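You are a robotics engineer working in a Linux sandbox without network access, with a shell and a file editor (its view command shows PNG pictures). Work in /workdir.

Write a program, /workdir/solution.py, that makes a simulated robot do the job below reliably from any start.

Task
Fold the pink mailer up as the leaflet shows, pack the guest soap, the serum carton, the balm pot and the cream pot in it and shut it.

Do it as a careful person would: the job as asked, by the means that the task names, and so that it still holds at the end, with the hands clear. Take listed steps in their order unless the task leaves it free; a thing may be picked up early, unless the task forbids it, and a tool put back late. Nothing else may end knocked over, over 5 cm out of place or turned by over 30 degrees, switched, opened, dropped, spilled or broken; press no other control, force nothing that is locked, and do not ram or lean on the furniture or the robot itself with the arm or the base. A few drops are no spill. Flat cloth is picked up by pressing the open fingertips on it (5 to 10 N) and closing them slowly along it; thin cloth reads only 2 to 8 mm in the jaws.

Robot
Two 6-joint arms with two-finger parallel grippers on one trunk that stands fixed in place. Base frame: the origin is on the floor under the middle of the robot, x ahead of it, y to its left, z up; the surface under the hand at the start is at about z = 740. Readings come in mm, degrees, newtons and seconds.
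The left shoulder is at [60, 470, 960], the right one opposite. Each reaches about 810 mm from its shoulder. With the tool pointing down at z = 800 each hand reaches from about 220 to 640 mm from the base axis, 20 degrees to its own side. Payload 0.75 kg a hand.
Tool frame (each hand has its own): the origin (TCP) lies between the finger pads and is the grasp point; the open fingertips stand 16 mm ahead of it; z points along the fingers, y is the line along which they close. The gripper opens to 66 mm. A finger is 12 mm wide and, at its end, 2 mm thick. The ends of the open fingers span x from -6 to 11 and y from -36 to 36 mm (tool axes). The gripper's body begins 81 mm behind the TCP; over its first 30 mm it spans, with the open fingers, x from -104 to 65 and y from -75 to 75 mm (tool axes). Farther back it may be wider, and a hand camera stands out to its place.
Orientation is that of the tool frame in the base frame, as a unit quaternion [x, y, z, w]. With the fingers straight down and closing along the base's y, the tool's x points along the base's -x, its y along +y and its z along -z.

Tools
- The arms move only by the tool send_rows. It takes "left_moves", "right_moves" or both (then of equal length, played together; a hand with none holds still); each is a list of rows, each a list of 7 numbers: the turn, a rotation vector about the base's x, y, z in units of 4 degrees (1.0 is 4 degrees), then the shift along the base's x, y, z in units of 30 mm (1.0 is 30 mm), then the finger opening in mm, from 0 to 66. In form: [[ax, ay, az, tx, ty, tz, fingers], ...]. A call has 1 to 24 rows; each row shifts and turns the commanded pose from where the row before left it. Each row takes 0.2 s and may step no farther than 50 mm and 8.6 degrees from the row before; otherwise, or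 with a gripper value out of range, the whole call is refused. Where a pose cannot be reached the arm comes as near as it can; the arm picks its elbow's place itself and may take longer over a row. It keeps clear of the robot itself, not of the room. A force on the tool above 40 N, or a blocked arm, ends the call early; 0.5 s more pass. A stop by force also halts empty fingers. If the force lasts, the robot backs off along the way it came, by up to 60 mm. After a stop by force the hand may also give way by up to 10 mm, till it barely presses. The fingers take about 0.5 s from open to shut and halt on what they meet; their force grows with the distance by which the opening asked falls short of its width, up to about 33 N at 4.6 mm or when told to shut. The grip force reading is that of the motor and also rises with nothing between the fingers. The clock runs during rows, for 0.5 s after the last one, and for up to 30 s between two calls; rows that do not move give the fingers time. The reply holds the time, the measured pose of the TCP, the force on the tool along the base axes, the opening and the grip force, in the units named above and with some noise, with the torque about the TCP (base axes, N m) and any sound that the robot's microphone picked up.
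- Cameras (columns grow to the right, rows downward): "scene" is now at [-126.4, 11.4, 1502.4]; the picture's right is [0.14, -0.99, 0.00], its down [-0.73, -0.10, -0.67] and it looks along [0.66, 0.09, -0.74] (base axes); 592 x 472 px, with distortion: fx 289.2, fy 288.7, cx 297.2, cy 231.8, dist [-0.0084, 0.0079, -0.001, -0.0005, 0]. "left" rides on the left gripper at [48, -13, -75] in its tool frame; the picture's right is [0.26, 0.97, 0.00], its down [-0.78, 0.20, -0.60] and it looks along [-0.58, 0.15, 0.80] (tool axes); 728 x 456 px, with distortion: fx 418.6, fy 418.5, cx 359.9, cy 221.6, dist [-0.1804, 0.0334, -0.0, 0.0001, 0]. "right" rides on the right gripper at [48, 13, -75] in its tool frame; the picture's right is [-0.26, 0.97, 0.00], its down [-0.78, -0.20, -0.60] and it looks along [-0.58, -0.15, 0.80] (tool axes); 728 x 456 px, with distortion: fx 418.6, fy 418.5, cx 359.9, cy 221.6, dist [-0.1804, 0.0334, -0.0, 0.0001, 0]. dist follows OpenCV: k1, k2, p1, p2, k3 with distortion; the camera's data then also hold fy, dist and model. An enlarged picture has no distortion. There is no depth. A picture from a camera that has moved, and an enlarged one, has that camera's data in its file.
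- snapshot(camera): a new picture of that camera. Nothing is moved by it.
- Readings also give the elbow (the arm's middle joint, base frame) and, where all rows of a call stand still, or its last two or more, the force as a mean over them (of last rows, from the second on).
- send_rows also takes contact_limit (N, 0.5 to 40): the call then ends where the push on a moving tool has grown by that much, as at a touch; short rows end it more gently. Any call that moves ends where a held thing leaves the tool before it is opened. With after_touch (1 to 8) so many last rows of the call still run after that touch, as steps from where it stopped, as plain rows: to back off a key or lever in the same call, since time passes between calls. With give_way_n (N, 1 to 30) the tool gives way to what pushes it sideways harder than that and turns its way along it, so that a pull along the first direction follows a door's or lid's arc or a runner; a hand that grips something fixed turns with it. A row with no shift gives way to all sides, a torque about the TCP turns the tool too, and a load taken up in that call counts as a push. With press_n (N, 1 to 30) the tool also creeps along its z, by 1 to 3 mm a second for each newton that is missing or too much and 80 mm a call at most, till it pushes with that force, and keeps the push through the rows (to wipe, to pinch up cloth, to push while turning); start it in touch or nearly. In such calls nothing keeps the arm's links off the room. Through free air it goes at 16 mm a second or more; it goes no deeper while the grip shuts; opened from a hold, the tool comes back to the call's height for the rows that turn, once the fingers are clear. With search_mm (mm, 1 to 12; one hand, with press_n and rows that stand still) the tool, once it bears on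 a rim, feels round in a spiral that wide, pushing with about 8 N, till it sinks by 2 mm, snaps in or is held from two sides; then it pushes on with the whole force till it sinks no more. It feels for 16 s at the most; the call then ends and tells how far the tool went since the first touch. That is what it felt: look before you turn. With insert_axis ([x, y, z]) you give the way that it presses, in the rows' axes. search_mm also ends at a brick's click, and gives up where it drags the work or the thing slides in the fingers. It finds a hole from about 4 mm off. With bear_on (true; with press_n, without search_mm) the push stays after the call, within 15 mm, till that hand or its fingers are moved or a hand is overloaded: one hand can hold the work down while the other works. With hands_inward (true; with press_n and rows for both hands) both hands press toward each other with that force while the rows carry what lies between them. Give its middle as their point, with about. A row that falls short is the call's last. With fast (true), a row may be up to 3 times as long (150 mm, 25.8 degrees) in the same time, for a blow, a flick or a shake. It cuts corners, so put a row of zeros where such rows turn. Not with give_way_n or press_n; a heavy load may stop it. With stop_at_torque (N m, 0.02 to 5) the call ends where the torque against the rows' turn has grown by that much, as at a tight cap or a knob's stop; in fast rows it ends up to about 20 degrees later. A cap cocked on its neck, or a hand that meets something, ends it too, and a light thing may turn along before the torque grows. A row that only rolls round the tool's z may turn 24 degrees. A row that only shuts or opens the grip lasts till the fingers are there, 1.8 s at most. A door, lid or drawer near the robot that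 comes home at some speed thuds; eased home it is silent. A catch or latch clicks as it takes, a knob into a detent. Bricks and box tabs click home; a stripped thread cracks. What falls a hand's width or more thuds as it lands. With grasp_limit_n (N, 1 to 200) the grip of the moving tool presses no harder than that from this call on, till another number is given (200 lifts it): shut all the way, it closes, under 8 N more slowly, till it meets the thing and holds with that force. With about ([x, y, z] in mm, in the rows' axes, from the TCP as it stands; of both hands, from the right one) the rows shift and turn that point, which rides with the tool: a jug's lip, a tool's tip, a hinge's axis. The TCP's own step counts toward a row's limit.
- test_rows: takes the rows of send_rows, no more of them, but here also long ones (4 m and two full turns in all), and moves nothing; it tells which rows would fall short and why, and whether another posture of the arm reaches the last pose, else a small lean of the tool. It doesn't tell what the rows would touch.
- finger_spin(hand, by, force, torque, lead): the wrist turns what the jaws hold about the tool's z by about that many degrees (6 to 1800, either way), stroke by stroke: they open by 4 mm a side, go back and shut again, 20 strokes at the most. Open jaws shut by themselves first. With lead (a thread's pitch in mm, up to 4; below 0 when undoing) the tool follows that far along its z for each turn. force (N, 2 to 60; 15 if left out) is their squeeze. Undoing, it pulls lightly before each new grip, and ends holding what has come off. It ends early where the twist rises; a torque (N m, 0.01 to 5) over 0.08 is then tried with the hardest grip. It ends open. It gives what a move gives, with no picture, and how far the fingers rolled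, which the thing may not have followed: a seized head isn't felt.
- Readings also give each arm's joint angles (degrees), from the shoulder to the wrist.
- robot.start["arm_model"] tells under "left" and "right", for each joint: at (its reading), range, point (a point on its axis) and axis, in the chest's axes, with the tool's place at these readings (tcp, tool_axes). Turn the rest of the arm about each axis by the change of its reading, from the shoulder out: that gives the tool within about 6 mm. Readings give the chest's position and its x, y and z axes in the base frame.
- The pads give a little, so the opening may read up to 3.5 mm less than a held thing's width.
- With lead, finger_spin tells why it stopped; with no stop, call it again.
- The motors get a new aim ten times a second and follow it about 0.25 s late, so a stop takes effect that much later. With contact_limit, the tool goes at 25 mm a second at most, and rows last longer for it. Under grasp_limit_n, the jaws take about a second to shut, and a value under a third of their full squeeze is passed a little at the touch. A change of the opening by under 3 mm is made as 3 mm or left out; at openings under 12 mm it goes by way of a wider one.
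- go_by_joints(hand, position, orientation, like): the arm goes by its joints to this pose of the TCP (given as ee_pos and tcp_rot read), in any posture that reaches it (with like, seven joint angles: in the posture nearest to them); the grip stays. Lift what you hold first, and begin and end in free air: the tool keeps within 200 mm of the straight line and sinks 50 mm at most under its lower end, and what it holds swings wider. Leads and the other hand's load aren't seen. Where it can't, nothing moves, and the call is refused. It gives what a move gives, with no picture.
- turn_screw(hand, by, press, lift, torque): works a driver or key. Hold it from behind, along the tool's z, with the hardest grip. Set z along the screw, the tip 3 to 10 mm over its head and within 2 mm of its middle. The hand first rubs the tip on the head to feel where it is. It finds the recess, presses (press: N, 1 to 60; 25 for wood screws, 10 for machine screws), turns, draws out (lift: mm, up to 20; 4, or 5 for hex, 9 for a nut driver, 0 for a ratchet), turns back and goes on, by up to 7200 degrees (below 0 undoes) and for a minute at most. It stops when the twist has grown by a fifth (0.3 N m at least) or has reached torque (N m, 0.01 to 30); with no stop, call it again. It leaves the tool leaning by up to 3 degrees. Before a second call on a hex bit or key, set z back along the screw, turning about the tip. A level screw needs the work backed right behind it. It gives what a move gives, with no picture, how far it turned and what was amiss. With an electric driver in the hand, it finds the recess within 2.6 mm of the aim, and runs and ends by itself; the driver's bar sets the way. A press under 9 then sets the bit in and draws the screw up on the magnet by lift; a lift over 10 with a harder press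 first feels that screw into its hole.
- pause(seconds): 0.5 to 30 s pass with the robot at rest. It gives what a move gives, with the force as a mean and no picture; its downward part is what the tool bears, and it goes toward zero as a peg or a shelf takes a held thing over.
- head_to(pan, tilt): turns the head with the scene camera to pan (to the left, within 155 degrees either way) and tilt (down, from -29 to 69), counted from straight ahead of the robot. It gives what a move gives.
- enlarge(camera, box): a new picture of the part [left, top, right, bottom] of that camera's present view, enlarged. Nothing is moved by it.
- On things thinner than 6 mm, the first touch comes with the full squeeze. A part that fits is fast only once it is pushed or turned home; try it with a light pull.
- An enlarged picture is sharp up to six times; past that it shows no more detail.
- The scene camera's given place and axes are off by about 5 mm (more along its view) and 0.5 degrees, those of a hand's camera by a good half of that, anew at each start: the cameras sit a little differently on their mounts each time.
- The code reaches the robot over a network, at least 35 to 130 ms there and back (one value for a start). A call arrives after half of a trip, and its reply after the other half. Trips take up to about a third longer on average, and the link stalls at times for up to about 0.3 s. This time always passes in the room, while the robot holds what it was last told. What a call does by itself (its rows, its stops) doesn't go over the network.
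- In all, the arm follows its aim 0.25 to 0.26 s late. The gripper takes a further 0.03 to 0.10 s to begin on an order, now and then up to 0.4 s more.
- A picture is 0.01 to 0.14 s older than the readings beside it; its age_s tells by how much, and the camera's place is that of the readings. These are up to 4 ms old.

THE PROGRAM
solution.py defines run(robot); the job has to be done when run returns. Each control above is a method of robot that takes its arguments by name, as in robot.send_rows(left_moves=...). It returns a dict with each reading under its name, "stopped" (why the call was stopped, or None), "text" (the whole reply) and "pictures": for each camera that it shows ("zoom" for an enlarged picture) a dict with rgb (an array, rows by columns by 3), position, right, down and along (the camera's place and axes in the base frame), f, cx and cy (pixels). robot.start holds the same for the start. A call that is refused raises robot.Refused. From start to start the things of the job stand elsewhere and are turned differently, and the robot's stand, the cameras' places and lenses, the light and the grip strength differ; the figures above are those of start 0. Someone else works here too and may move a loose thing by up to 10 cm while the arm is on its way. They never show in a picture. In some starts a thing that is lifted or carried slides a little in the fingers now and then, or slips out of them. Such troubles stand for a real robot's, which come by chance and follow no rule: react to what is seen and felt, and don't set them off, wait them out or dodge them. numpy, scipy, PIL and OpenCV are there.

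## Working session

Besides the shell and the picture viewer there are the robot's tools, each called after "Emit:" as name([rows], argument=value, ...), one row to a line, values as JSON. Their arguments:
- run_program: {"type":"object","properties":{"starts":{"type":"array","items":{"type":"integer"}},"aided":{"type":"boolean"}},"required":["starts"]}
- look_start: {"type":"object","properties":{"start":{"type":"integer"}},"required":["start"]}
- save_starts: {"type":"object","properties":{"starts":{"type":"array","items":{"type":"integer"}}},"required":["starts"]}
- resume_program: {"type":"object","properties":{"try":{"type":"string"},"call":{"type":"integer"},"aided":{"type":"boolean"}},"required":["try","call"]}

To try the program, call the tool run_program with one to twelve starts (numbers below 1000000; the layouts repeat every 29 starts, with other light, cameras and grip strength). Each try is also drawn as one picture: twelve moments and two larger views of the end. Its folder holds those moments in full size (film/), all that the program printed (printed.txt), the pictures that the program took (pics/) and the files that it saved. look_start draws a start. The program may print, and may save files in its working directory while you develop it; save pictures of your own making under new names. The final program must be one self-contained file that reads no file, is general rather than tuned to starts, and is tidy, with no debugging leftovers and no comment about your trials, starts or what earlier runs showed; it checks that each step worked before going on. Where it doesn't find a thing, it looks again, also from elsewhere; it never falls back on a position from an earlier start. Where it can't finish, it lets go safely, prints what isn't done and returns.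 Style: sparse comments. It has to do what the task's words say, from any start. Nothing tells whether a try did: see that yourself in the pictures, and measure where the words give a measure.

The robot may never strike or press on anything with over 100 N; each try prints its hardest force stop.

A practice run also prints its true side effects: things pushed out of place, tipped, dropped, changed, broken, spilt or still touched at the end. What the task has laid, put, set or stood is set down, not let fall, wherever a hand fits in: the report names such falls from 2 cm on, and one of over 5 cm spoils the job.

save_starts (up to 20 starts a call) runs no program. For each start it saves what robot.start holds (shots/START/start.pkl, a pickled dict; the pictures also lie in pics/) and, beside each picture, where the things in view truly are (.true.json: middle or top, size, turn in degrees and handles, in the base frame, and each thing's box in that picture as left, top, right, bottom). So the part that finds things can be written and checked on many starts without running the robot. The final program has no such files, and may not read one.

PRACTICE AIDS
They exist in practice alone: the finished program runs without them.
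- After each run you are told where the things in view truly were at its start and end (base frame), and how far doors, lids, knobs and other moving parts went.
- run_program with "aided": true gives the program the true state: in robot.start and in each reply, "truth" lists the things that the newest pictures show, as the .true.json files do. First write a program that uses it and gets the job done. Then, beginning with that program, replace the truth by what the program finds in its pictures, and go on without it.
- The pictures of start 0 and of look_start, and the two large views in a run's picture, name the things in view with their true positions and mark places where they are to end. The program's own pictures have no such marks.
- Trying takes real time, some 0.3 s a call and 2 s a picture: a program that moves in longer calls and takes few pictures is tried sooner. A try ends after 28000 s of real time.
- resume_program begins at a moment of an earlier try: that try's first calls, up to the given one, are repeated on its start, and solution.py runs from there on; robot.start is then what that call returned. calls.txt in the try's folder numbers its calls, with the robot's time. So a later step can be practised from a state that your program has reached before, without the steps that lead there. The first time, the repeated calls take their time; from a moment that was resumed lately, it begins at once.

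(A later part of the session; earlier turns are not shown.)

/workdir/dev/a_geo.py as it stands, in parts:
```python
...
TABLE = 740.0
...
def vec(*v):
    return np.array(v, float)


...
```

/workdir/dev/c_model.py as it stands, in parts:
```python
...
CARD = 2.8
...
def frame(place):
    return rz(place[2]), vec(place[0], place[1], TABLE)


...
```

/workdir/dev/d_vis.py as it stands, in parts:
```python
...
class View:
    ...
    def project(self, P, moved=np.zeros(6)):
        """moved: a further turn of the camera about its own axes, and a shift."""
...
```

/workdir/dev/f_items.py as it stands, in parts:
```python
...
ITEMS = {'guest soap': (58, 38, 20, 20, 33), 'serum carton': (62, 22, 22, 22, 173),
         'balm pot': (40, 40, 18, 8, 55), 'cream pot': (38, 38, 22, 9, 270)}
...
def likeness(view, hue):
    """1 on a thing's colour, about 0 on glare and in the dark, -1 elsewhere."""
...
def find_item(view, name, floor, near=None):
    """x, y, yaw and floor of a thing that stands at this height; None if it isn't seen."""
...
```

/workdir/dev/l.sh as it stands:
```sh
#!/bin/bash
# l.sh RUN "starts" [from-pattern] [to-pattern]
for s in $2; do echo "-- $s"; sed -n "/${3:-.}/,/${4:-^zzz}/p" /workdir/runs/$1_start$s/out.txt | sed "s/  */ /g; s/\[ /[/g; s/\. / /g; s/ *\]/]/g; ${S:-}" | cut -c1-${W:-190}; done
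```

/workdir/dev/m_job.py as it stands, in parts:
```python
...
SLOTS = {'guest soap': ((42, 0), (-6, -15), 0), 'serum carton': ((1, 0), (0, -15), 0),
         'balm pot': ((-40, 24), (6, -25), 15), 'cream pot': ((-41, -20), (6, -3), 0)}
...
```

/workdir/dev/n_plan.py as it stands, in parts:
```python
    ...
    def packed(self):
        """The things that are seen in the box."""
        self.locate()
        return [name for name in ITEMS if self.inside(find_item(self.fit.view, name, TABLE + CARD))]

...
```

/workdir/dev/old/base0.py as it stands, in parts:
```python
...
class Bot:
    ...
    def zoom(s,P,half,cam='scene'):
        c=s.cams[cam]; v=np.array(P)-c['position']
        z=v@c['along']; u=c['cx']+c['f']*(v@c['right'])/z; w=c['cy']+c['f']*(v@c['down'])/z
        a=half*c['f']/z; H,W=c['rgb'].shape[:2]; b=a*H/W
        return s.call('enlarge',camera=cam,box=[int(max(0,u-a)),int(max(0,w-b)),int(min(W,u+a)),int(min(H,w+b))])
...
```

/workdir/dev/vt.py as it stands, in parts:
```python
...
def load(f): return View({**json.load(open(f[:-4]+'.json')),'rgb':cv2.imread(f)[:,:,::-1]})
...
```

Emit:
run_program(starts=[0,1,10,20,26,8], aided=true)

```text
start 0: the program ran to its end; ended at 947 s after 515 calls; force stops 0; side effects: none; picture: runs/072_start0/film.png
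truly, at the start (base frame, mm): pink mailer middle [331.0, -65.0, 741.0], turned -112.0 degrees; guest soap middle [237.0, 336.0, 758.0], turned -89.0 degrees; pink mailer inside top [334.0, -66.0, 743.0], turned -112.0 degrees; serum carton middle [330.0, 244.0, 759.0], turned -98.0 degrees; balm pot middle [234.0, 243.0, 757.0], turned -83.0 degrees; cream pot middle [333.0, 334.0, 759.0], turned -105.0 degrees; sample board middle [282.0, 289.0, 744.0], turned -93.0 degrees; pink mailer front wall middle [251.0, -33.0, 741.0], turned to 0.0 degrees (shut 90.0, open 0.0); mailer leaflet middle [586.0, 305.0, 873.0], turned -83.0 degrees; pink mailer left front ear middle [295.0, 73.0, 741.0], turned to -0.0 degrees (shut 90.0, open 0.0); pink mailer left outer wall middle [376.0, 49.0, 741.0], turned to -0.0 degrees (shut 90.0, open 0.0); pink mailer right front ear middle [210.0, -141.0, 741.0], turned to -0.0 degrees (shut 90.0, open 0.0); pink mailer left wall top middle [388.0, 79.0, 741.0], turned to 0.0 degrees (shut 90.0, open 0.0); pink mailer back wall middle [410.0, -97.0, 741.0], turned to -0.0 degrees (shut 90.0, open 0.0); pink mailer right outer wall middle [285.0, -179.0, 741.0], turned to -0.0 degrees (shut 90.0, open 0.0); pink mailer left back ear middle [451.0, 11.0, 741.0], turned to 0.0 degrees (shut 90.0, open 0.0)
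truly, at the end (base frame, mm): pink mailer middle [355.0, -22.0, 741.0], turned -97.0 degrees; guest soap middle [349.0, -64.0, 753.0], turned 174.0 degrees; pink mailer inside top [359.0, -23.0, 743.0], turned -97.0 degrees; serum carton middle [356.0, -25.0, 754.0], turned 173.0 degrees; balm pot middle [381.0, 16.0, 752.0], turned 147.0 degrees; cream pot middle [342.0, 21.0, 754.0], turned -139.0 degrees; orange cloth middle [294.0, -523.0, 765.0], its own corners [[380.0, -498.0, 745.0], [362.0, -568.0, 745.0], [328.0, -565.0, 750.0], [233.0, -440.0, 745.0]], 26% lying open; cloth tray middle [310.0, -525.0, 752.0], turned -90.0 degrees; sample board middle [282.0, 289.0, 744.0], turned -93.0 degrees; mailer leaflet middle [586.0, 305.0, 873.0], turned -83.0 degrees; pink mailer right lid wing middle [384.0, -106.0, 856.0], turned to 95.0 degrees (shut 90.0, open 0.0); pink mailer right wall top middle [345.0, -112.0, 800.0], turned to 88.3 degrees (shut 90.0, open 0.0); pink mailer right outer wall middle [345.0, -115.0, 771.0], turned to 89.5 degrees (shut 90.0, open 0.0); pink mailer right inner wall middle [345.0, -108.0, 771.0], turned to 91.0 degrees (shut 90.0, open 0.0); pink mailer tuck flap middle [416.0, -30.0, 935.0], turned to 1.0 degrees (shut 90.0, open 0.0)
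truly, parts that move: pink mailer front wall turns from 90 (shut) to 0 (open) degrees: 0 at the start, 0 to 159.4 on the way, 89.7 at the end; pink mailer left front ear turns from 90 (shut) to 0 (open) degrees: -0 at the start, -72.4 to 172 on the way, 89.5 at the end; pink mailer left outer wall turns from 90 (shut) to 0 (open) degrees: -0 at the start, -0 to 90.5 on the way, 89.5 at the end; pink mailer right front ear turns from 90 (shut) to 0 (open) degrees: -0 at the start, -72.4 to 160.2 on the way, 89.5 at the end; pink mailer left wall top turns from 90 (shut) to 0 (open) degrees: 0 at the start, 0 to 98.8 on the way, 83.4 at the end; pink mailer back wall turns from 90 (shut) to 0 (open) degrees: -0 at the start, -0 to 156.8 on the way, 89.3 at the end; pink mailer right outer wall turns from 90 (shut) to 0 (open) degrees: -0 at the start, -0 to 90.5 on the way, 89.5 at the end; pink mailer left back ear turns from 90 (shut) to 0 (open) degrees: 0 at the start, -54.6 to 172 on the way, 89.5 at the end

start 1: the program ran to its end; ended at 342 s after 179 calls; force stops 0; side effects: gift box is still touched; picture: runs/072_start1/film.png
truly, at the start (base frame, mm): pink mailer middle [284.0, -92.0, 741.0], turned -72.0 degrees; guest soap middle [330.0, 366.0, 758.0], turned -91.0 degrees; pink mailer inside top [288.0, -91.0, 743.0], turned -72.0 degrees; serum carton middle [420.0, 271.0, 759.0], turned -100.0 degrees; balm pot middle [324.0, 273.0, 757.0], turned -85.0 degrees; cream pot middle [426.0, 361.0, 759.0], turned -107.0 degrees; pink mailer left outer wall middle [246.0, 24.0, 741.0], turned to -0.0 degrees (shut 90.0, open 0.0); pink mailer left back ear middle [328.0, 43.0, 741.0], turned to 0.0 degrees (shut 90.0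, open 0.0); pink mailer left wall top middle [236.0, 55.0, 741.0], turned to 0.0 degrees (shut 90.0, open 0.0); pink mailer left inner wall middle [226.0, 85.0, 741.0], turned to 0.0 degrees (shut 90.0, open 0.0); pink mailer back wall middle [365.0, -65.0, 741.0], turned to -0.0 degrees (shut 90.0, open 0.0); pink mailer left lid wing middle [414.0, 59.0, 741.0], turned to 0.0 degrees (shut 90.0, open 0.0); pink mailer front wall middle [203.0, -118.0, 741.0], turned to 0.0 degrees (shut 90.0, open 0.0); pink mailer lid middle [445.0, -39.0, 741.0], turned to -0.0 degrees (shut 90.0, open 0.0); pink mailer right back ear middle [399.0, -175.0, 741.0], turned to 0.0 degrees (shut 90.0, open 0.0); pink mailer right outer wall middle [322.0, -208.0, 741.0], turned to -0.0 degrees (shut 90.0, open 0.0)
truly, at the end (base frame, mm): pink mailer middle [361.0, -136.0, 741.0], turned -92.0 degrees; guest soap middle [330.0, 366.0, 758.0], turned -91.0 degrees; pink mailer inside top [365.0, -136.0, 743.0], turned -92.0 degrees; serum carton middle [420.0, 271.0, 759.0], turned -100.0 degrees; balm pot middle [324.0, 273.0, 757.0], turned -85.0 degrees; cream pot middle [426.0, 361.0, 759.0], turned -107.0 degrees; pink mailer back wall middle [421.0, -138.0, 771.0], turned to 84.5 degrees (shut 90.0, open 0.0); pink mailer front wall middle [300.0, -134.0, 770.0], turned to 79.6 degrees (shut 90.0, open 0.0); pink mailer right outer wall middle [357.0, -259.0, 742.0], turned to 0.0 degrees (shut 90.0, open 0.0); pink mailer right back ear middle [429.0, -250.0, 768.0], turned to -30.0 degrees (shut 90.0, open 0.0); pink mailer right front ear middle [283.0, -245.0, 766.0], turned to -32.6 degrees (shut 90.0, open 0.0); pink mailer right wall top middle [356.0, -291.0, 742.0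], turned to 0.3 degrees (shut 90.0, open 0.0); pink mailer lid middle [428.0, -138.0, 854.0], turned to 0.3 degrees (shut 90.0, open 0.0); pink mailer right lid wing middle [425.0, -241.0, 855.0], turned to -0.0 degrees (shut 90.0, open 0.0); pink mailer left inner wall middle [367.0, 51.0, 742.0], turned to -0.0 degrees (shut 90.0, open 0.0); pink mailer left lid wing middle [432.0, -35.0, 855.0], turned to -0.0 degrees (shut 90.0, open 0.0)
truly, parts that move: pink mailer left outer wall turns from 90 (shut) to 0 (open) degrees: -0 at the start, -0.1 to 0.2 on the way, 0 at the end; pink mailer left back ear turns from 90 (shut) to 0 (open) degrees: 0 at the start, -57.4 to 0 on the way, -30 at the end; pink mailer left wall top turns from 90 (shut) to 0 (open) degrees: 0 at the start, 0 to 0.4 on the way, 0.4 at the end; pink mailer left inner wall turns from 90 (shut) to 0 (open) degrees: 0 at the start, 0 to 0 on the way, -0 at the end; pink mailer back wall turns from 90 (shut) to 0 (open) degrees: -0 at the start, -0 to 157.6 on the way, 84.5 at the end; pink mailer left lid wing turns from 90 (shut) to 0 (open) degrees: 0 at the start, 0 to 0 on the way, -0 at the end; pink mailer front wall turns from 90 (shut) to 0 (open) degrees: 0 at the start, 0 to 159.4 on the way, 79.6 at the end; pink mailer lid turns from 90 (shut) to 0 (open) degrees: -0 at the start, -6.5 to 13.6 on the way, 0.3 at the end

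start 10: the program ran to its end; ended at 945 s after 510 calls; force stops 0; side effects: none; picture: runs/072_start10/film.png
truly, at the start (base frame, mm): pink mailer middle [440.0, -250.0, 741.0], turned -117.0 degrees; guest soap middle [552.0, 170.0, 758.0], turned 97.0 degrees; pink mailer inside top [443.0, -251.0, 743.0], turned -117.0 degrees; serum carton middle [450.0, 252.0, 759.0], turned 88.0 degrees; balm pot middle [545.0, 263.0, 757.0], turned 103.0 degrees; cream pot middle [456.0, 162.0, 759.0], turned 81.0 degrees; pink mailer front wall middle [364.0, -212.0, 741.0], turned to 0.0 degrees (shut 90.0, open 0.0); sample board middle [502.0, 212.0, 744.0], turned 93.0 degrees; pink mailer left front ear middle [416.0, -109.0, 741.0], turned to -0.0 degrees (shut 90.0, open 0.0); pink mailer left outer wall middle [495.0, -140.0, 741.0], turned to -0.0 degrees (shut 90.0, open 0.0); pink mailer back wall middle [516.0, -288.0, 741.0], turned to -0.0 degrees (shut 90.0, open 0.0); pink mailer left wall top middle [509.0, -111.0, 741.0], turned to 0.0 degrees (shut 90.0, open 0.0); pink mailer right front ear middle [313.0, -315.0, 741.0], turned to -0.0 degrees (shut 90.0, open 0.0); pink mailer right outer wall middle [385.0, -359.0, 741.0], turned to -0.0 degrees (shut 90.0, open 0.0); pink mailer left back ear middle [566.0, -185.0, 741.0], turned to 0.0 degrees (shut 90.0, open 0.0); pink mailer left inner wall middle [523.0, -83.0, 741.0], turned to 0.0 degrees (shut 90.0, open 0.0)
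truly, at the end (base frame, mm): pink mailer middle [356.0, -21.0, 741.0], turned -97.0 degrees; guest soap middle [352.0, -64.0, 753.0], turned 173.0 degrees; pink mailer inside top [360.0, -22.0, 743.0], turned -97.0 degrees; serum carton middle [356.0, -24.0, 754.0], turned -6.0 degrees; balm pot middle [384.0, 15.0, 752.0], turned 108.0 degrees; cream pot middle [343.0, 21.0, 754.0], turned 43.0 degrees; orange cloth middle [444.0, -674.0, 765.0], its own corners [[530.0, -648.0, 745.0], [512.0, -718.0, 745.0], [478.0, -715.0, 750.0], [383.0, -590.0, 745.0]], 26% lying open; pink mailer right lid wing middle [384.0, -105.0, 856.0], turned to 94.8 degrees (shut 90.0, open 0.0); cloth tray middle [460.0, -675.0, 752.0], turned -90.0 degrees; pink mailer right wall top middle [345.0, -111.0, 800.0], turned to 86.1 degrees (shut 90.0, open 0.0); sample board middle [502.0, 212.0, 744.0], turned 93.0 degrees; pink mailer right outer wall middle [345.0, -114.0, 771.0], turned to 89.5 degrees (shut 90.0, open 0.0); pink mailer tuck flap middle [417.0, -29.0, 935.0], turned to 1.0 degrees (shut 90.0, open 0.0)
truly, parts that move: pink mailer front wall turns from 90 (shut) to 0 (open) degrees: 0 at the start, 0 to 158.8 on the way, 90.2 at the end; pink mailer left front ear turns from 90 (shut) to 0 (open) degrees: -0 at the start, -70.4 to 172 on the way, 89.5 at the end; pink mailer left outer wall turns from 90 (shut) to 0 (open) degrees: -0 at the start, -0.1 to 90.5 on the way, 89.5 at the end; pink mailer back wall turns from 90 (shut) to 0 (open) degrees: -0 at the start, -0 to 156.6 on the way, 89.3 at the end; pink mailer left wall top turns from 90 (shut) to 0 (open) degrees: 0 at the start, 0 to 99.2 on the way, 88.1 at the end; pink mailer right front ear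 turns from 90 (shut) to 0 (open) degrees: -0 at the start, -70.4 to 158 on the way, 89.5 at the end; pink mailer right outer wall turns from 90 (shut) to 0 (open) degrees: -0 at the start, -0 to 90.4 on the way, 89.5 at the end; pink mailer left back ear turns from 90 (shut) to 0 (open) degrees: 0 at the start, -53.8 to 172 on the way, 89.5 at the end

start 20: the program ran to its end; ended at 334 s after 170 calls; force stops 0; side effects: gift box is still touched; picture: runs/072_start20/film.png
truly, at the start (base frame, mm): pink mailer middle [411.0, -124.0, 741.0], turned -116.0 degrees; guest soap middle [392.0, 300.0, 758.0], turned -98.0 degrees; pink mailer inside top [414.0, -126.0, 743.0], turned -116.0 degrees; serum carton middle [469.0, 194.0, 759.0], turned -107.0 degrees; balm pot middle [374.0, 209.0, 757.0], turned -92.0 degrees; cream pot middle [486.0, 283.0, 759.0], turned -114.0 degrees; pink mailer front wall middle [334.0, -88.0, 741.0], turned to 0.0 degrees (shut 90.0, open 0.0); pink mailer left front ear middle [384.0, 15.0, 741.0], turned to -0.0 degrees (shut 90.0, open 0.0); sample board middle [429.0, 246.0, 744.0], turned -102.0 degrees; pink mailer left outer wall middle [464.0, -14.0, 741.0], turned to -0.0 degrees (shut 90.0, open 0.0); pink mailer left wall top middle [478.0, 15.0, 741.0], turned to 0.0 degrees (shut 90.0, open 0.0); pink mailer right front ear middle [285.0, -192.0, 741.0], turned to -0.0 degrees (shut 90.0, open 0.0); pink mailer left inner wall middle [491.0, 44.0, 741.0], turned to 0.0 degrees (shut 90.0, open 0.0); pink mailer back wall middle [488.0, -161.0, 741.0], turned to -0.0 degrees (shut 90.0, open 0.0); pink mailer right outer wall middle [358.0, -235.0, 741.0], turned to -0.0 degrees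 (shut 90.0, open 0.0); pink mailer left back ear middle [536.0, -57.0, 741.0], turned to 0.0 degrees (shut 90.0, open 0.0)
truly, at the end (base frame, mm): pink mailer middle [360.0, -131.0, 741.0], turned -91.0 degrees; guest soap middle [392.0, 300.0, 758.0], turned -98.0 degrees; pink mailer inside top [364.0, -131.0, 743.0], turned -91.0 degrees; serum carton middle [469.0, 194.0, 759.0], turned -107.0 degrees; balm pot middle [374.0, 209.0, 757.0], turned -92.0 degrees; cream pot middle [486.0, 283.0, 759.0], turned -114.0 degrees; pink mailer back wall middle [421.0, -132.0, 770.0], turned to 79.6 degrees (shut 90.0, open 0.0); pink mailer front wall middle [298.0, -130.0, 770.0], turned to 80.0 degrees (shut 90.0, open 0.0); pink mailer right outer wall middle [358.0, -253.0, 742.0], turned to 0.0 degrees (shut 90.0, open 0.0); pink mailer right back ear middle [433.0, -243.0, 766.0], turned to -32.8 degrees (shut 90.0, open 0.0); pink mailer right front ear middle [283.0, -241.0, 766.0], turned to -34.2 degrees (shut 90.0, open 0.0); pink mailer right wall top middle [358.0, -286.0, 742.0], turned to 0.3 degrees (shut 90.0, open 0.0); pink mailer lid middle [437.0, -132.0, 852.0], turned to -0.8 degrees (shut 90.0, open 0.0); pink mailer left inner wall middle [361.0, 56.0, 742.0], turned to 0.0 degrees (shut 90.0, open 0.0); pink mailer right lid wing middle [436.0, -235.0, 853.0], turned to -0.1 degrees (shut 90.0, open 0.0); pink mailer left lid wing middle [439.0, -29.0, 853.0], turned to -1.5 degrees (shut 90.0, open 0.0)
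truly, parts that move: pink mailer front wall turns from 90 (shut) to 0 (open) degrees: 0 at the start, 0 to 159.2 on the way, 80 at the end; pink mailer left front ear turns from 90 (shut) to 0 (open) degrees: -0 at the start, -71.6 to -0 on the way, -30.5 at the end; pink mailer left outer wall turns from 90 (shut) to 0 (open) degrees: -0 at the start, -0.1 to 0.1 on the way, 0 at the end; pink mailer left wall top turns from 90 (shut) to 0 (open) degrees: 0 at the start, 0 to 0.4 on the way, 0.4 at the end; pink mailer right front ear turns from 90 (shut) to 0 (open) degrees: -0 at the start, -71.6 to -0 on the way, -34.2 at the end; pink mailer left inner wall turns from 90 (shut) to 0 (open) degrees: 0 at the start, 0 to 0 on the way, 0 at the end; pink mailer back wall turns from 90 (shut) to 0 (open) degrees: -0 at the start, -0 to 159.7 on the way, 79.6 at the end; pink mailer right outer wall turns from 90 (shut) to 0 (open) degrees: -0 at the start, -0 to -0 on the way, 0 at the end

start 26: the program ran to its end; ended at 996 s after 571 calls; force stops 0; side effects: none; picture: runs/072_start26/film.png
truly, at the start (base frame, mm): pink mailer middle [401.0, -234.0, 741.0], turned -93.0 degrees; guest soap middle [536.0, 275.0, 758.0], turned 180.0 degrees; pink mailer inside top [405.0, -234.0, 743.0], turned -93.0 degrees; serum carton middle [442.0, 183.0, 759.0], turned 171.0 degrees; balm pot middle [443.0, 279.0, 757.0], turned -174.0 degrees; cream pot middle [532.0, 179.0, 759.0], turned 164.0 degrees; sample board middle [487.0, 230.0, 744.0], turned 176.0 degrees; pink mailer left front ear middle [324.0, -114.0, 741.0], turned to -0.0 degrees (shut 90.0, open 0.0); pink mailer front wall middle [316.0, -229.0, 741.0], turned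 to 0.0 degrees (shut 90.0, open 0.0); pink mailer left outer wall middle [409.0, -111.0, 741.0], turned to -0.0 degrees (shut 90.0, open 0.0); pink mailer left wall top middle [411.0, -79.0, 741.0], turned to 0.0 degrees (shut 90.0, open 0.0); pink mailer left inner wall middle [412.0, -47.0, 741.0], turned to 0.0 degrees (shut 90.0, open 0.0); pink mailer left back ear middle [492.0, -124.0, 741.0], turned to 0.0 degrees (shut 90.0, open 0.0); pink mailer back wall middle [487.0, -239.0, 741.0], turned to -0.0 degrees (shut 90.0, open 0.0); pink mailer right front ear middle [311.0, -343.0, 741.0], turned to -0.0 degrees (shut 90.0, open 0.0); pink mailer right outer wall middle [394.0, -356.0, 741.0], turned to -0.0 degrees (shut 90.0, open 0.0)
truly, at the end (base frame, mm): pink mailer middle [341.0, -24.0, 741.0], turned -99.0 degrees; serum carton middle [343.0, -31.0, 754.0], turned 171.0 degrees; cream pot middle [328.0, 19.0, 754.0], turned 115.0 degrees; orange cloth middle [444.0, -674.0, 765.0], its own corners [[530.0, -648.0, 745.0], [512.0, -718.0, 745.0], [478.0, -715.0, 750.0], [383.0, -590.0, 745.0]], 26% lying open; cloth tray middle [460.0, -675.0, 752.0], turned -90.0 degrees; sample board middle [487.0, 230.0, 744.0], turned 176.0 degrees; pink mailer right wall top middle [327.0, -114.0, 800.0], turned to 86.7 degrees (shut 90.0, open 0.0); pink mailer right outer wall middle [326.0, -117.0, 771.0], turned to 89.5 degrees (shut 90.0, open 0.0); pink mailer right inner wall middle [327.0, -110.0, 771.0], turned to 92.6 degrees (shut 90.0, open 0.0); pink mailer right lid wing middle [329.0, -104.0, 776.0], turned to 94.2 degrees (shut 90.0, open 0.0)
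truly, parts that move: pink mailer left front ear turns from 90 (shut) to 0 (open) degrees: -0 at the start, -73 to 172 on the way, 89.5 at the end; pink mailer front wall turns from 90 (shut) to 0 (open) degrees: 0 at the start, 0 to 159.6 on the way, 89.2 at the end; pink mailer left outer wall turns from 90 (shut) to 0 (open) degrees: -0 at the start, -0.1 to 90.5 on the way, 89.5 at the end; pink mailer left wall top turns from 90 (shut) to 0 (open) degrees: 0 at the start, 0 to 99 on the way, 88.3 at the end; pink mailer left inner wall turns from 90 (shut) to 0 (open) degrees: 0 at the start, 0 to 110.8 on the way, 91 at the end; pink mailer left back ear turns from 90 (shut) to 0 (open) degrees: 0 at the start, -47.2 to 169.5 on the way, 89.5 at the end; pink mailer back wall turns from 90 (shut) to 0 (open) degrees: -0 at the start, -0 to 154.6 on the way, 91.2 at the end; pink mailer right front ear turns from 90 (shut) to 0 (open) degrees: -0 at the start, -73 to 159.2 on the way, 89.5 at the end

start 8: the program ran to its end; ended at 961 s after 519 calls; force stops 0; side effects: none; picture: runs/072_start8/film.png
truly, at the start (base frame, mm): pink mailer middle [256.0, -89.0, 741.0], turned -73.0 degrees; guest soap middle [362.0, 343.0, 758.0], turned 150.0 degrees; pink mailer inside top [260.0, -88.0, 743.0], turned -73.0 degrees; serum carton middle [235.0, 309.0, 759.0], turned 141.0 degrees; balm pot middle [283.0, 392.0, 757.0], turned 156.0 degrees; cream pot middle [311.0, 261.0, 759.0], turned 134.0 degrees; pink mailer left back ear middle [303.0, 46.0, 741.0], turned to 0.0 degrees (shut 90.0, open 0.0); pink mailer left outer wall middle [220.0, 28.0, 741.0], turned to -0.0 degrees (shut 90.0, open 0.0); pink mailer back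 wall middle [338.0, -64.0, 741.0], turned to -0.0 degrees (shut 90.0, open 0.0); pink mailer left wall top middle [211.0, 59.0, 741.0], turned to 0.0 degrees (shut 90.0, open 0.0); pink mailer left lid wing middle [389.0, 60.0, 741.0], turned to 0.0 degrees (shut 90.0, open 0.0); pink mailer left inner wall middle [201.0, 89.0, 741.0], turned to 0.0 degrees (shut 90.0, open 0.0); pink mailer lid middle [418.0, -39.0, 741.0], turned to -0.0 degrees (shut 90.0, open 0.0); pink mailer front wall middle [175.0, -114.0, 741.0], turned to 0.0 degrees (shut 90.0, open 0.0); pink mailer right back ear middle [371.0, -174.0, 741.0], turned to 0.0 degrees (shut 90.0, open 0.0); pink mailer tuck flap middle [495.0, -15.0, 741.0], turned to -0.0 degrees (shut 90.0, open 0.0)
truly, at the end (base frame, mm): pink mailer middle [361.0, -15.0, 741.0], turned -98.0 degrees; guest soap middle [356.0, -57.0, 753.0], turned 172.0 degrees; pink mailer inside top [365.0, -15.0, 743.0], turned -98.0 degrees; serum carton middle [360.0, -18.0, 754.0], turned -10.0 degrees; balm pot middle [394.0, 26.0, 752.0], turned -64.0 degrees; cream pot middle [345.0, 30.0, 754.0], turned -54.0 degrees; orange cloth middle [294.0, -523.0, 765.0], its own corners [[380.0, -498.0, 745.0], [362.0, -568.0, 745.0], [328.0, -565.0, 750.0], [233.0, -440.0, 745.0]], 26% lying open; cloth tray middle [310.0, -525.0, 752.0], turned -90.0 degrees; sample board middle [298.0, 328.0, 744.0], turned 146.0 degrees; mailer leaflet middle [597.0, 301.0, 873.0], turned -89.0 degrees; pink mailer right lid wing middle [387.0, -100.0, 856.0], turned to 94.5 degrees (shut 90.0, open 0.0); pink mailer right wall top middle [349.0, -104.0, 800.0], turned to 86.5 degrees (shut 90.0, open 0.0); pink mailer right outer wall middle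 [348.0, -108.0, 771.0], turned to 89.5 degrees (shut 90.0, open 0.0); pink mailer tuck flap middle [422.0, -24.0, 935.0], turned to 1.0 degrees (shut 90.0, open 0.0)
truly, parts that move: pink mailer left back ear turns from 90 (shut) to 0 (open) degrees: 0 at the start, -48.6 to 172 on the way, 89.5 at the end; pink mailer left outer wall turns from 90 (shut) to 0 (open) degrees: -0 at the start, -0.1 to 90.5 on the way, 89.5 at the end; pink mailer back wall turns from 90 (shut) to 0 (open) degrees: -0 at the start, -0 to 155 on the way, 89.3 at the end; pink mailer left wall top turns from 90 (shut) to 0 (open) degrees: 0 at the start, 0 to 98.6 on the way, 87 at the end; pink mailer left lid wing turns from 90 (shut) to 0 (open) degrees: 0 at the start, -0.2 to 172 on the way, 94.5 at the end; pink mailer left inner wall turns from 90 (shut) to 0 (open) degrees: 0 at the start, 0 to 110.7 on the way, 92.2 at the end; pink mailer lid turns from 90 (shut) to 0 (open) degrees: -0 at the start, -5.3 to 13.8 on the way, -1.2 at the end; pink mailer front wall turns from 90 (shut) to 0 (open) degrees: 0 at the start, 0 to 158.6 on the way, 90.1 at the end
```

```bash
cd /workdir/dev && for s in 0 1 10 20 8; do echo "-- $s"; tail -4 ../runs/072_start$s/out.txt | cut -c1-200; done; ./l.sh 072 26 "== ears"
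```

```text
-- 0
513 packed [358 -21 -97] e[ 2.4  1.2 -0.4] 202-3 
    guest[42, -1, 13]y-89t0 serum[3, 1, 14]y90t0 balm [-41, 21, 12]y64t0 cream[-42, -18, 14]y-42t0
515 survey
FAILED the balm pot is not to be seen
-- 1
167 slide [ 360 -135  -92] e[-2.   0.9 -0.1] 390-4 
   found 0.8
175 hold [ 360 -135  -92] e[-1.4  0.5  0. ] 302-4 r:m[-1  2  0]F[-1  0 20]g0
FAILED the left arm cannot reach [511. -26. 793.]
-- 10
508 packed [356 -22 -97] e[-1.4 -1.2  0. ] 199-3 
    guest[43, 0, 13]y-90t0 serum[3, -1, 14]y-89t0 balm [-39, 22, 12]y25t0 cream[-40, -20, 14]y-40t0
510 survey
FAILED the balm pot is not to be seen
-- 20
   found 0.3
161 hold [ 359 -134  -91] e[-0.5 -2.8 -0.5] 283-5 r:m[1 1 0]F[-2  1 24]g0
168 expect [ 359 -134  -91] e[-0.3 -2.9 -0.6] 312-3 bk=77/80 r:m[1 1 0]F[-1  1 24]g0
FAILED the left arm cannot reach [524. -20. 792.]
-- 8
517 packed [359 -20 -98] e[-3.1 -4.6 -0.3] 204-3 
    guest[42, 0, 13]y-90t0 serum[3, -1, 14]y88t0 balm [-45, 26, 12]y34t0 cream[-42, -23, 14]y44t0
519 survey
FAILED the balm pot is not to be seen
-- 26
== ears call 261 t 504.4
 found 0.7
270 hold [357 -137 -92] e[0.1 1.2 -0.1] 263-4 r:m[0 0 0]F[-3 2 16]g0
 flick hooked l:m[2 -2 0]F[-12 1 0]g65 r:m[0 0 0]F[6 2 14]g0
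280 expect [356 -140 -91] e[0.2 0.9 0] 292-5 Louter=-0 Linner=9/6 r:m[0 -1 0]F[-2 2 18]g0
 raise_side pass1 l:m[2 -2 -1]F[-7 -2 0]g51 r:m[1 -1 0]F[4 0 17]g0
287 expect [356 -140 -92] e[0.2 1.1 0.1] 277-5 LfrE=91 LbkE=89 Louter=45 Ltop=0/8 Linner=16/8 r:m[1 -1 0]F[-1 -2 22]g0
== left_raised call 287 t 545.5
297 clamp [358 -139 -91] e[-0.2 1.2 -0] 288-5 Ltop=0/8 Linner=16/8 r:m[1 2 -1]F[0 0 10]g2
299 shift [361 -106 -91] e[0.1 1.2 0.1] 278-7 Ltop=0/7 Linner=16/8 r:m[5 3 -2]F[5 -3 12]g2
302 >> stopped in row 24 (left hand): the held thing left the tool; the commanded pose is now the measured one
 306 roll_side rolled Ltop=99 Linner=43 Louter=90 l:m[0 -1 4]F[-2 -1 0]g28 r:m[3 3 -2]F[4 0 9]g2
== left_rolled call 306 t 575.8
 309 lock_side shut Louter=90 Linner=111 Ltop=69 l:m[-2 1 4]F[2 0 1]g8 r:m[3 3 -2]F[0 -1 11]g2
310 >> heard: click, click
 311 lock_side rocked Louter=90 Linner=100 Ltop=80 l:m[1 1 3]F[-5 -2 8]g12 r:m[3 3 -2]F[0 -1 11]g2
 313 lock_side open Linner=99 Louter=90 Ltop=80 bk=88 l:m[5 3 11]F[-1 -2 -1]g34 r:m[3 3 -2]F[1 0 9]g2
 315 lock_side up Ltop=80 Linner=99 Louter=90 r:m[3 3 -2]F[1 0 11]g2
 319 lock_side pressed Ltop=88 Linner=91 Louter=90 l:m[-1 0 0]F[3 4 20]g0 r:m[3 3 -2]F[-1 0 6]g2
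322 expect [361 -104 -91] e[0.1 1.1 -0.1] 246-5 fr=90/90 bk=88/88 Louter=88 Ltop=90/88~9 Linner=90~10 r:m[3 3 -2]F[3 0 11]g2
== left call 322 t 596.5
324 shift [397 2 -104] e[0.6 1.4 -0.3] 189-2 r:m[3 1 -3]F[3 0 9]g2
== across call 324 t 600.9
 found 0.7
337 hold [397 3 -104] e[0.2 1.4 -0.5] 238-2 l:m[1 0 0]F[1 3 22]g0
 flick hooked l:m[1 0 0]F[-11 -3 19]g0 r:m[-2 1 0]F[14 1 0]g64
347 expect [398 5 -104] e[0.4 1.5 -0.3] 257-2 Router=0 Rinner=13/14 l:m[1 0 0]F[0 0 28]g0
 raise_side pass1 l:m[1 0 0]F[-4 -2 19]g0 r:m[1 -1 0]F[6 -1 0]g50
354 expect [398 5 -103] e[0.5 1.1 -0.2] 242-1 RfrE=86 RbkE=84 Router=44 Rinner=17/16 l:m[1 0 0]F[1 1 24]g0
== right_raised call 354 t 644.2
366 clamp [399 5 -103] e[0 0.9 -0.1] 258-3 l:m[-2 1 -2]F[0 1 11]g2
368 shift [399 3 -104] e[0.2 1.1 0.1] 258-2 l:m[-4 -2 -2]F[-1 -3 12]g2
 373 roll_side rolled Rinner=52 Router=90 Rtop=99 RfrE=90 RbkE=90 l:m[-3 -1 -2]F[-2 -1 8]g2 r:m[1 -2 -3]F[1 -1 2]g28
== right_rolled call 373 t 673.8
 376 lock_side shut Router=90 Rinner=107 RfrE=90 Rtop=73 RbkE=90 l:m[-3 0 -2]F[0 1 9]g2 r:m[0 2 3]F[-3 1 2]g8
377 >> heard: click, click
 378 lock_side rocked Router=90 Rinner=100 RfrE=90 Rtop=81 RbkE=90 l:m[-3 0 -2]F[-1 -1 11]g2 r:m[-3 1 2]F[2 -1 4]g12
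 380 lock_side open Router=90 Rinner=98 RfrE=90 Rtop=81 RbkE=90 l:m[-3 0 -2]F[3 0 7]g2 r:m[-1 2 4]F[1 0 -1]g34
 382 lock_side up Rtop=81 Rinner=98 Router=90 RfrE=90 l:m[-3 0 -2]F[1 0 9]g2
 387 lock_side pressed Rtop=86 Rinner=93 Router=90 RfrE=90 RbkE=90 l:m[-3 0 -2]F[3 1 8]g2 r:m[1 0 0]F[-6 4 18]g0
390 expect [399 2 -104] e[-0.6 1 -0.1] 204-3 fr=90/90 bk=89/89 Router=87 Rtop=90/87~10 Rinner=90~10 l:m[-3 0 -2]F[0 0 10]g2
== sides call 390 t 695.9
392 shift [362 -17 -97] e[-0.6 0.9 0.1] 190-2 l:m[-6 7 -3]F[-3 2 11]g2
 found 0.8
403 hold [355 -20 -98] e[-0.8 1 -0.2] 176-3 l:m[-2 0 0]F[4 5 19]g0
 fold_wing round l:m[-2 -2 0]F[3 7 19]g0 r:m[3 8 2]F[4 -3 0]g23
 fold_wing flat l:m[-2 -2 0]F[-1 5 20]g0
412 expect [354 -19 -98] e[-0.4 1.2 -0.2] 171-2 lid=1/-1 Rwing=95/94 l:m[-2 -2 0]F[2 0 16]g0
 found -0.0
421 hold [354 -19 -98] e[-0.4 1.2 -0.1] 176-6 r:m[1 0 0]F[-3 2 18]g0
 fold_wing round l:m[-4 8 3]F[-3 -3 0]g23 r:m[0 0 0]F[-1 7 19]g0
 fold_wing flat r:m[0 0 0]F[-1 5 21]g0
430 expect [354 -19 -98] e[-0.3 1.3 -0.3] 170-3 lid=0~3 Lwing=96/95 r:m[0 0 0]F[-2 0 18]g0
433 turn_wings_in [353 -19 -98] e[-1 1.3 -0.1] 218-2 lid=1 Lwing=96/95 Rwing=94/94 
== wings call 433 t 772.1
435 packed [353 -19 -98] e[-0.9 1 -0.1] 219-2 
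 guest[-317, 140, 18]y-82t0 serum[-213, 59, 19]y89t0 balm [-309, 47, 17]y-76t0 cream[-222, 149, 19]y82t0
436 survey guest[535, 276, 0, 748]e[-0.7 1.1 0]r26 serum[442, 185, 170, 748]e[0 1.5 -0.8]r26 balm [443, 281, 24, 748]e[-0 1.8 0]r28 cream[532, 180, 24, 748]e[-0.3 1 0]r24
441 hover guest soap [0.7 -0.4 0] e[0 0.7 0]
 gap 37.4 6.7 [-1.2 1.3 -2.4]
452 put [353 -19 -98] e[-0.9 1.2 -0.2] 219-2 
 gap 37.4 6.6 l:m[1 0 0]F[0 0 3]g37
465 hover serum carton [0.6 -0.2 0.2] e[0.6 1.3 -0.6]
 gap 21.3 6.6 [-0.4 1.2 -2.2]
475 put [353 -20 -98] e[-0.8 1.2 0] 206-3 
 gap 21.3 7.1 l:m[1 -1 -2]F[0 1 4]g21
489 hover balm pot [-0.1 -0.1 0] e[-0.1 1.6 0]
 gap 38.8 7.2 [-2.7 -0.8 -1.4]
498 put [353 -21 -97] e[-0.7 1.3 0.1] 206-3 
 gap 38.5 7.5 l:m[3 1 7]F[-4 -3 9]g38
510 hover cream pot [0.7 -0.3 12] e[0.4 0.7 0]
 gap 36.0 7.5 [-1.7 0.4 -2.3]
521 put [356 -25 -98] e[-0.8 1.4 -0.1] 223-2 
 gap 36.0 7.8 l:m[0 -1 -1]F[0 -1 6]g36
533 packed [356 -25 -98] e[-0.7 1.1 -0.2] 221-2 
 guest[44, 0, 13]y90t0 serum[6, 0, 14]y90t0 balm [-40, 25, 12]y-64t0 cream[-41, -21, 14]y34t0
533 survey
== packed call 533 t 924.2
543 shut [355 -25 -98] e[-1.5 1 0.3] 199-3 r:m[0 1 0]F[-2 3 -2]g0
 548 crease_tuck held Rtop=87 r:m[0 1 0]F[-2 2 -1]g0
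 550 crease_tuck turned tuck=86 lid=-1 Rtop=87 l:m[-1 1 0]F[0 -1 4]g2 r:m[0 -3 -1]F[0 1 0]g0
554 expect [358 -25 -99] e[-0.7 1.2 0.2] 163-1 lid=2/0 tuck=42/42 r:m[1 0 1]F[-1 1 -1]g0
== tuck call 554 t 965.6
 558 close_lid steered tuck=127 Rtop=87 l:m[-4 3 1]F[-2 -4 4]g50 r:m[2 -2 1]F[0 2 0]g0
 560 close_lid half tuck=130 bk=91 lid=36 Rtop=87 l:m[-4 6 1]F[0 1 4]g37 r:m[1 -3 0]F[0 2 0]g0
 562 close_lid in tuck=133 bk=91 lid=61 Rtop=87 l:m[-3 6 1]F[-1 -2 6]g38 r:m[1 -5 -2]F[0 2 1]g0
 564 close_lid over tuck=103 bk=91 lid=68 l:m[-2 0 -3]F[0 1 2]g62 r:m[1 -2 -1]F[1 -1 -2]g0
 566 close_lid down lid=91 bk=91 tuck=88 l:m[-3 -3 -3]F[-1 -1 22]g63 r:m[1 -2 -1]F[1 -1 -1]g0
571 expect [340 -23 -99] e[-1.3 0.9 0] 176-2 lid=97~9 tuck=90~10 Lwing=90~10 Rwing=90/94~10 
== shut call 571 t 996.3
```

```bash
cd /workdir/dev && cat vt.py | head -20; cat > v15.py <<'E'
from vt import *
import sys
ims=[]
for run in sorted(glob.glob('/workdir/runs/'+sys.argv[1])):
    fs=sorted(glob.glob(run+'/v/*packed.png'))
    if len(fs)<2: continue
    d=pickle.load(open(fs[-1][:-11]+'.pkl','rb')); w=pickle.load(open(run+'/ck_cal.pkl','rb'))['whole']
    for j in glob.glob(run+'/pics/*zoom.json'):
        m=json.load(open(j))
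        if abs(m['cx']-d['picture']['cx'])+abs(m['cy']-d['picture']['cy'])+abs(m['age_s']-d['picture']['age_s'])<1e-6: f=j[:-5]+'.png'
    v=load(f); v.R,v.t,v.cast=d['R'],d['t'],w['cast']; M,O=frame(d['found'][0])
    hsv=cv2.cvtColor((v.rgb/v.cast/255).astype(np.float32),cv2.COLOR_RGB2HSV); out=[]
    for n in ITEMS:
        p=find_item(v,n,TABLE+CARD); u=v.project(O+M@vec(*SLOTS[n][0],22)).astype(int); c=np.median(hsv[u[1]-12:u[1]+12,u[0]-12:u[0]+12].reshape(-1,3),0)
        out.append(f"{n[:4]} {None if p is None else ((p[:2]-O[:2])@M[:2,:2]).round()} h{c[0]:.0f} s{c[1]:.2f} v{c[2]:.2f}")
    print(run[-8:],v.cast.round(2).tolist(),*out)
    L=[np.clip(likeness(v,ITEMS[n][4])*127+127,0,255).astype(np.uint8) for n in('guest soap','balm pot')]
    ims.append(np.vstack([v.rgb[:,:,::-1],np.dstack([L[0],L[1],L[1]*0])]))
cv2.imwrite('/workdir/tmp/m.png',cv2.resize(np.hstack(ims),None,fx=.6,fy=.6))
E
python3 v15.py '072*'
```

```text
import glob,json,pickle,time,sys,os
G={}; exec(''.join(open(f'/workdir/dev/{f}').read() for f in('a_geo.py','b_motion.py','c_model.py','d_vis.py','e_cal.py','f_items.py')),G); globals().update(G)
np.set_printoptions(precision=1,suppress=True,linewidth=190)
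def load(f): return View({**json.load(open(f[:-4]+'.json')),'rgb':cv2.imread(f)[:,:,::-1]})
def draw(F,tag='',z=1):
    im=cv2.resize(F.view.rgb[:,:,::-1],None,fx=z,fy=z,interpolation=cv2.INTER_CUBIC).copy(); _,_,uv,n,off,sh,la=F.probe(F.x,2)
    for p,s,l in zip(uv,sh,la): cv2.circle(im,tuple(int(v) for v in (p+.5)*z*8-4),10,(0,255,0) if s else (0,0,255) if l else (0,255,255),-1,cv2.LINE_AA,3)
    cv2.putText(im,tag,(3,16),0,.6,(0,0,255),2); return im
def sheet(ims,cols=3,f=1):
    h,w=ims[0].shape[:2]; ims=[cv2.resize(i,(int(w*f),int(h*f)),interpolation=cv2.INTER_AREA) for i in ims]
    while len(ims)%cols: ims.append(ims[0]*0)
    cv2.imwrite('/workdir/tmp/m.png',np.vstack([np.hstack(ims[i:i+cols]) for i in range(0,len(ims),cols)]))
FLAT={n:0. for n in PANELS}Traceback (most recent call last):
  File "/workdir/dev/v15.py", line 14, in <module>
    p=find_item(v,n,TABLE+CARD); u=v.project(O+M@vec(*SLOTS[n][0],22)).astype(int); c=np.median(hsv[u[1]-12:u[1]+12,u[0]-12:u[0]+12].reshape(-1,3),0)
                                                      ^^^^^
NameError: name 'SLOTS' is not defined
```

View /workdir/tmp/m.png

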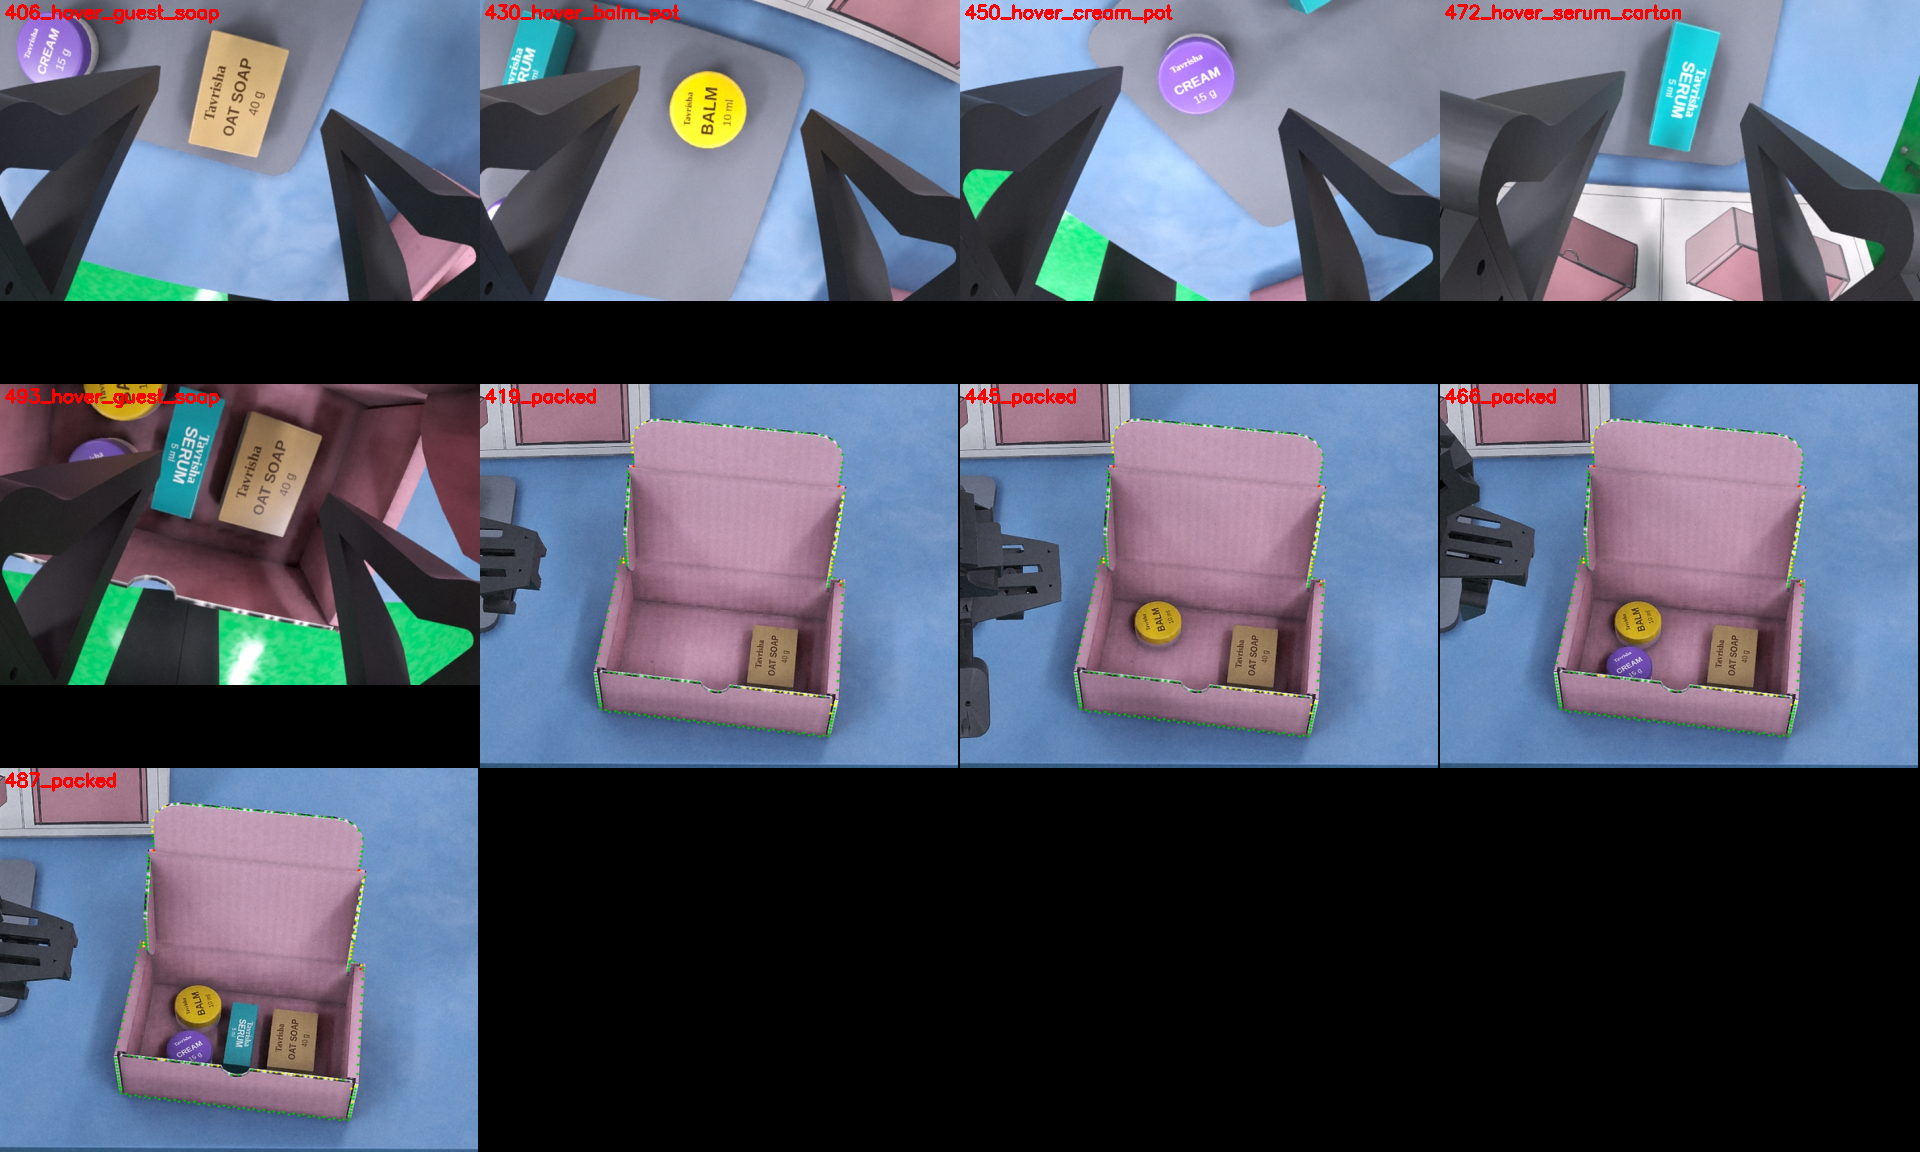

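```bash
cd /workdir/dev && sed -i "s/'e_cal.py','f_items.py')/'e_cal.py','f_items.py','m_job.py')/" vt.py && python3 v15.py '072*'
```

```text
2_start0 [0.9100000262260437, 0.9700000286102295, 1.1200000047683716] gues [40.  2.] h33 s0.50 v0.68 seru None h358 s0.29 v0.78 balm None h355 s0.34 v0.63 crea None h356 s0.32 v0.70
_start10 [0.9300000071525574, 0.9599999785423279, 1.1100000143051147] gues [43.  6.] h32 s0.52 v0.59 seru [3. 0.] h176 s0.45 v0.50 balm None h44 s0.92 v0.77 crea [-40. -17.] h270 s0.51 v0.55
_start26 [1.0, 0.9700000286102295, 1.0399999618530273] gues [44.  3.] h35 s0.49 v0.77 seru [5. 2.] h175 s0.44 v0.67 balm [-41.  26.] h48 s0.87 v0.98 crea [-41. -21.] h275 s0.47 v0.72
2_start8 [0.9300000071525574, 0.949999988079071, 1.1200000047683716] gues [42.  7.] h32 s0.52 v0.59 seru [3. 5.] h168 s0.27 v0.53 balm None h44 s0.88 v0.78 crea [-44. -16.] h273 s0.46 v0.52
```

```bash
cd /workdir/dev && grep -l find_item v*.py; cat v11.py | head -30
```

```text
v10.py
v14.py
v15.py
from vt import *
ims=[]
for s in (0,1,10,26):
    D=pickle.load(open(f'/workdir/runs/066_start{s}/items.pkl','rb'))
    for d in D:
        if d['kind'] not in('near','cream pot'): continue
        v=View(d['pic']); v.R,v.t=d['R'],d['t']; T={t['name']:t for t in d['truth']}
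        c=vec(*T['cream pot']['centre'][:2],768); r=int(32*v.scale(c)); x,y=v.project(c).astype(int); sl=np.s_[max(0,y-r):y+r,max(0,x-r):x+r]
        rgb=v.rgb.astype(np.float32)/255; hi,lo=rgb.max(2),rgb.min(2); g=rgb[(hi-lo<.28*hi)&(hi>.15)&(hi<.6)]; w=np.median(g/g.mean(1)[:,None],0)
        h=cv2.cvtColor(rgb/w,cv2.COLOR_RGB2HSV)[y-r//3:y+r//3,x-r//3:x+r//3].reshape(-1,3); print(s,d['kind'],(w*100).round(),np.percentile(h,(25,50,75),0).T.ravel()*np.repeat((1,100,100),3))
        ims+=[cv2.resize(np.ascontiguousarray(v.rgb[sl][:,:,::-1]),(130,130)),cv2.cvtColor(cv2.resize((127*likeness(v.rgb,270)[sl]+128).astype(np.uint8),(130,130)),cv2.COLOR_GRAY2BGR)]
sheet(ims,8)
```

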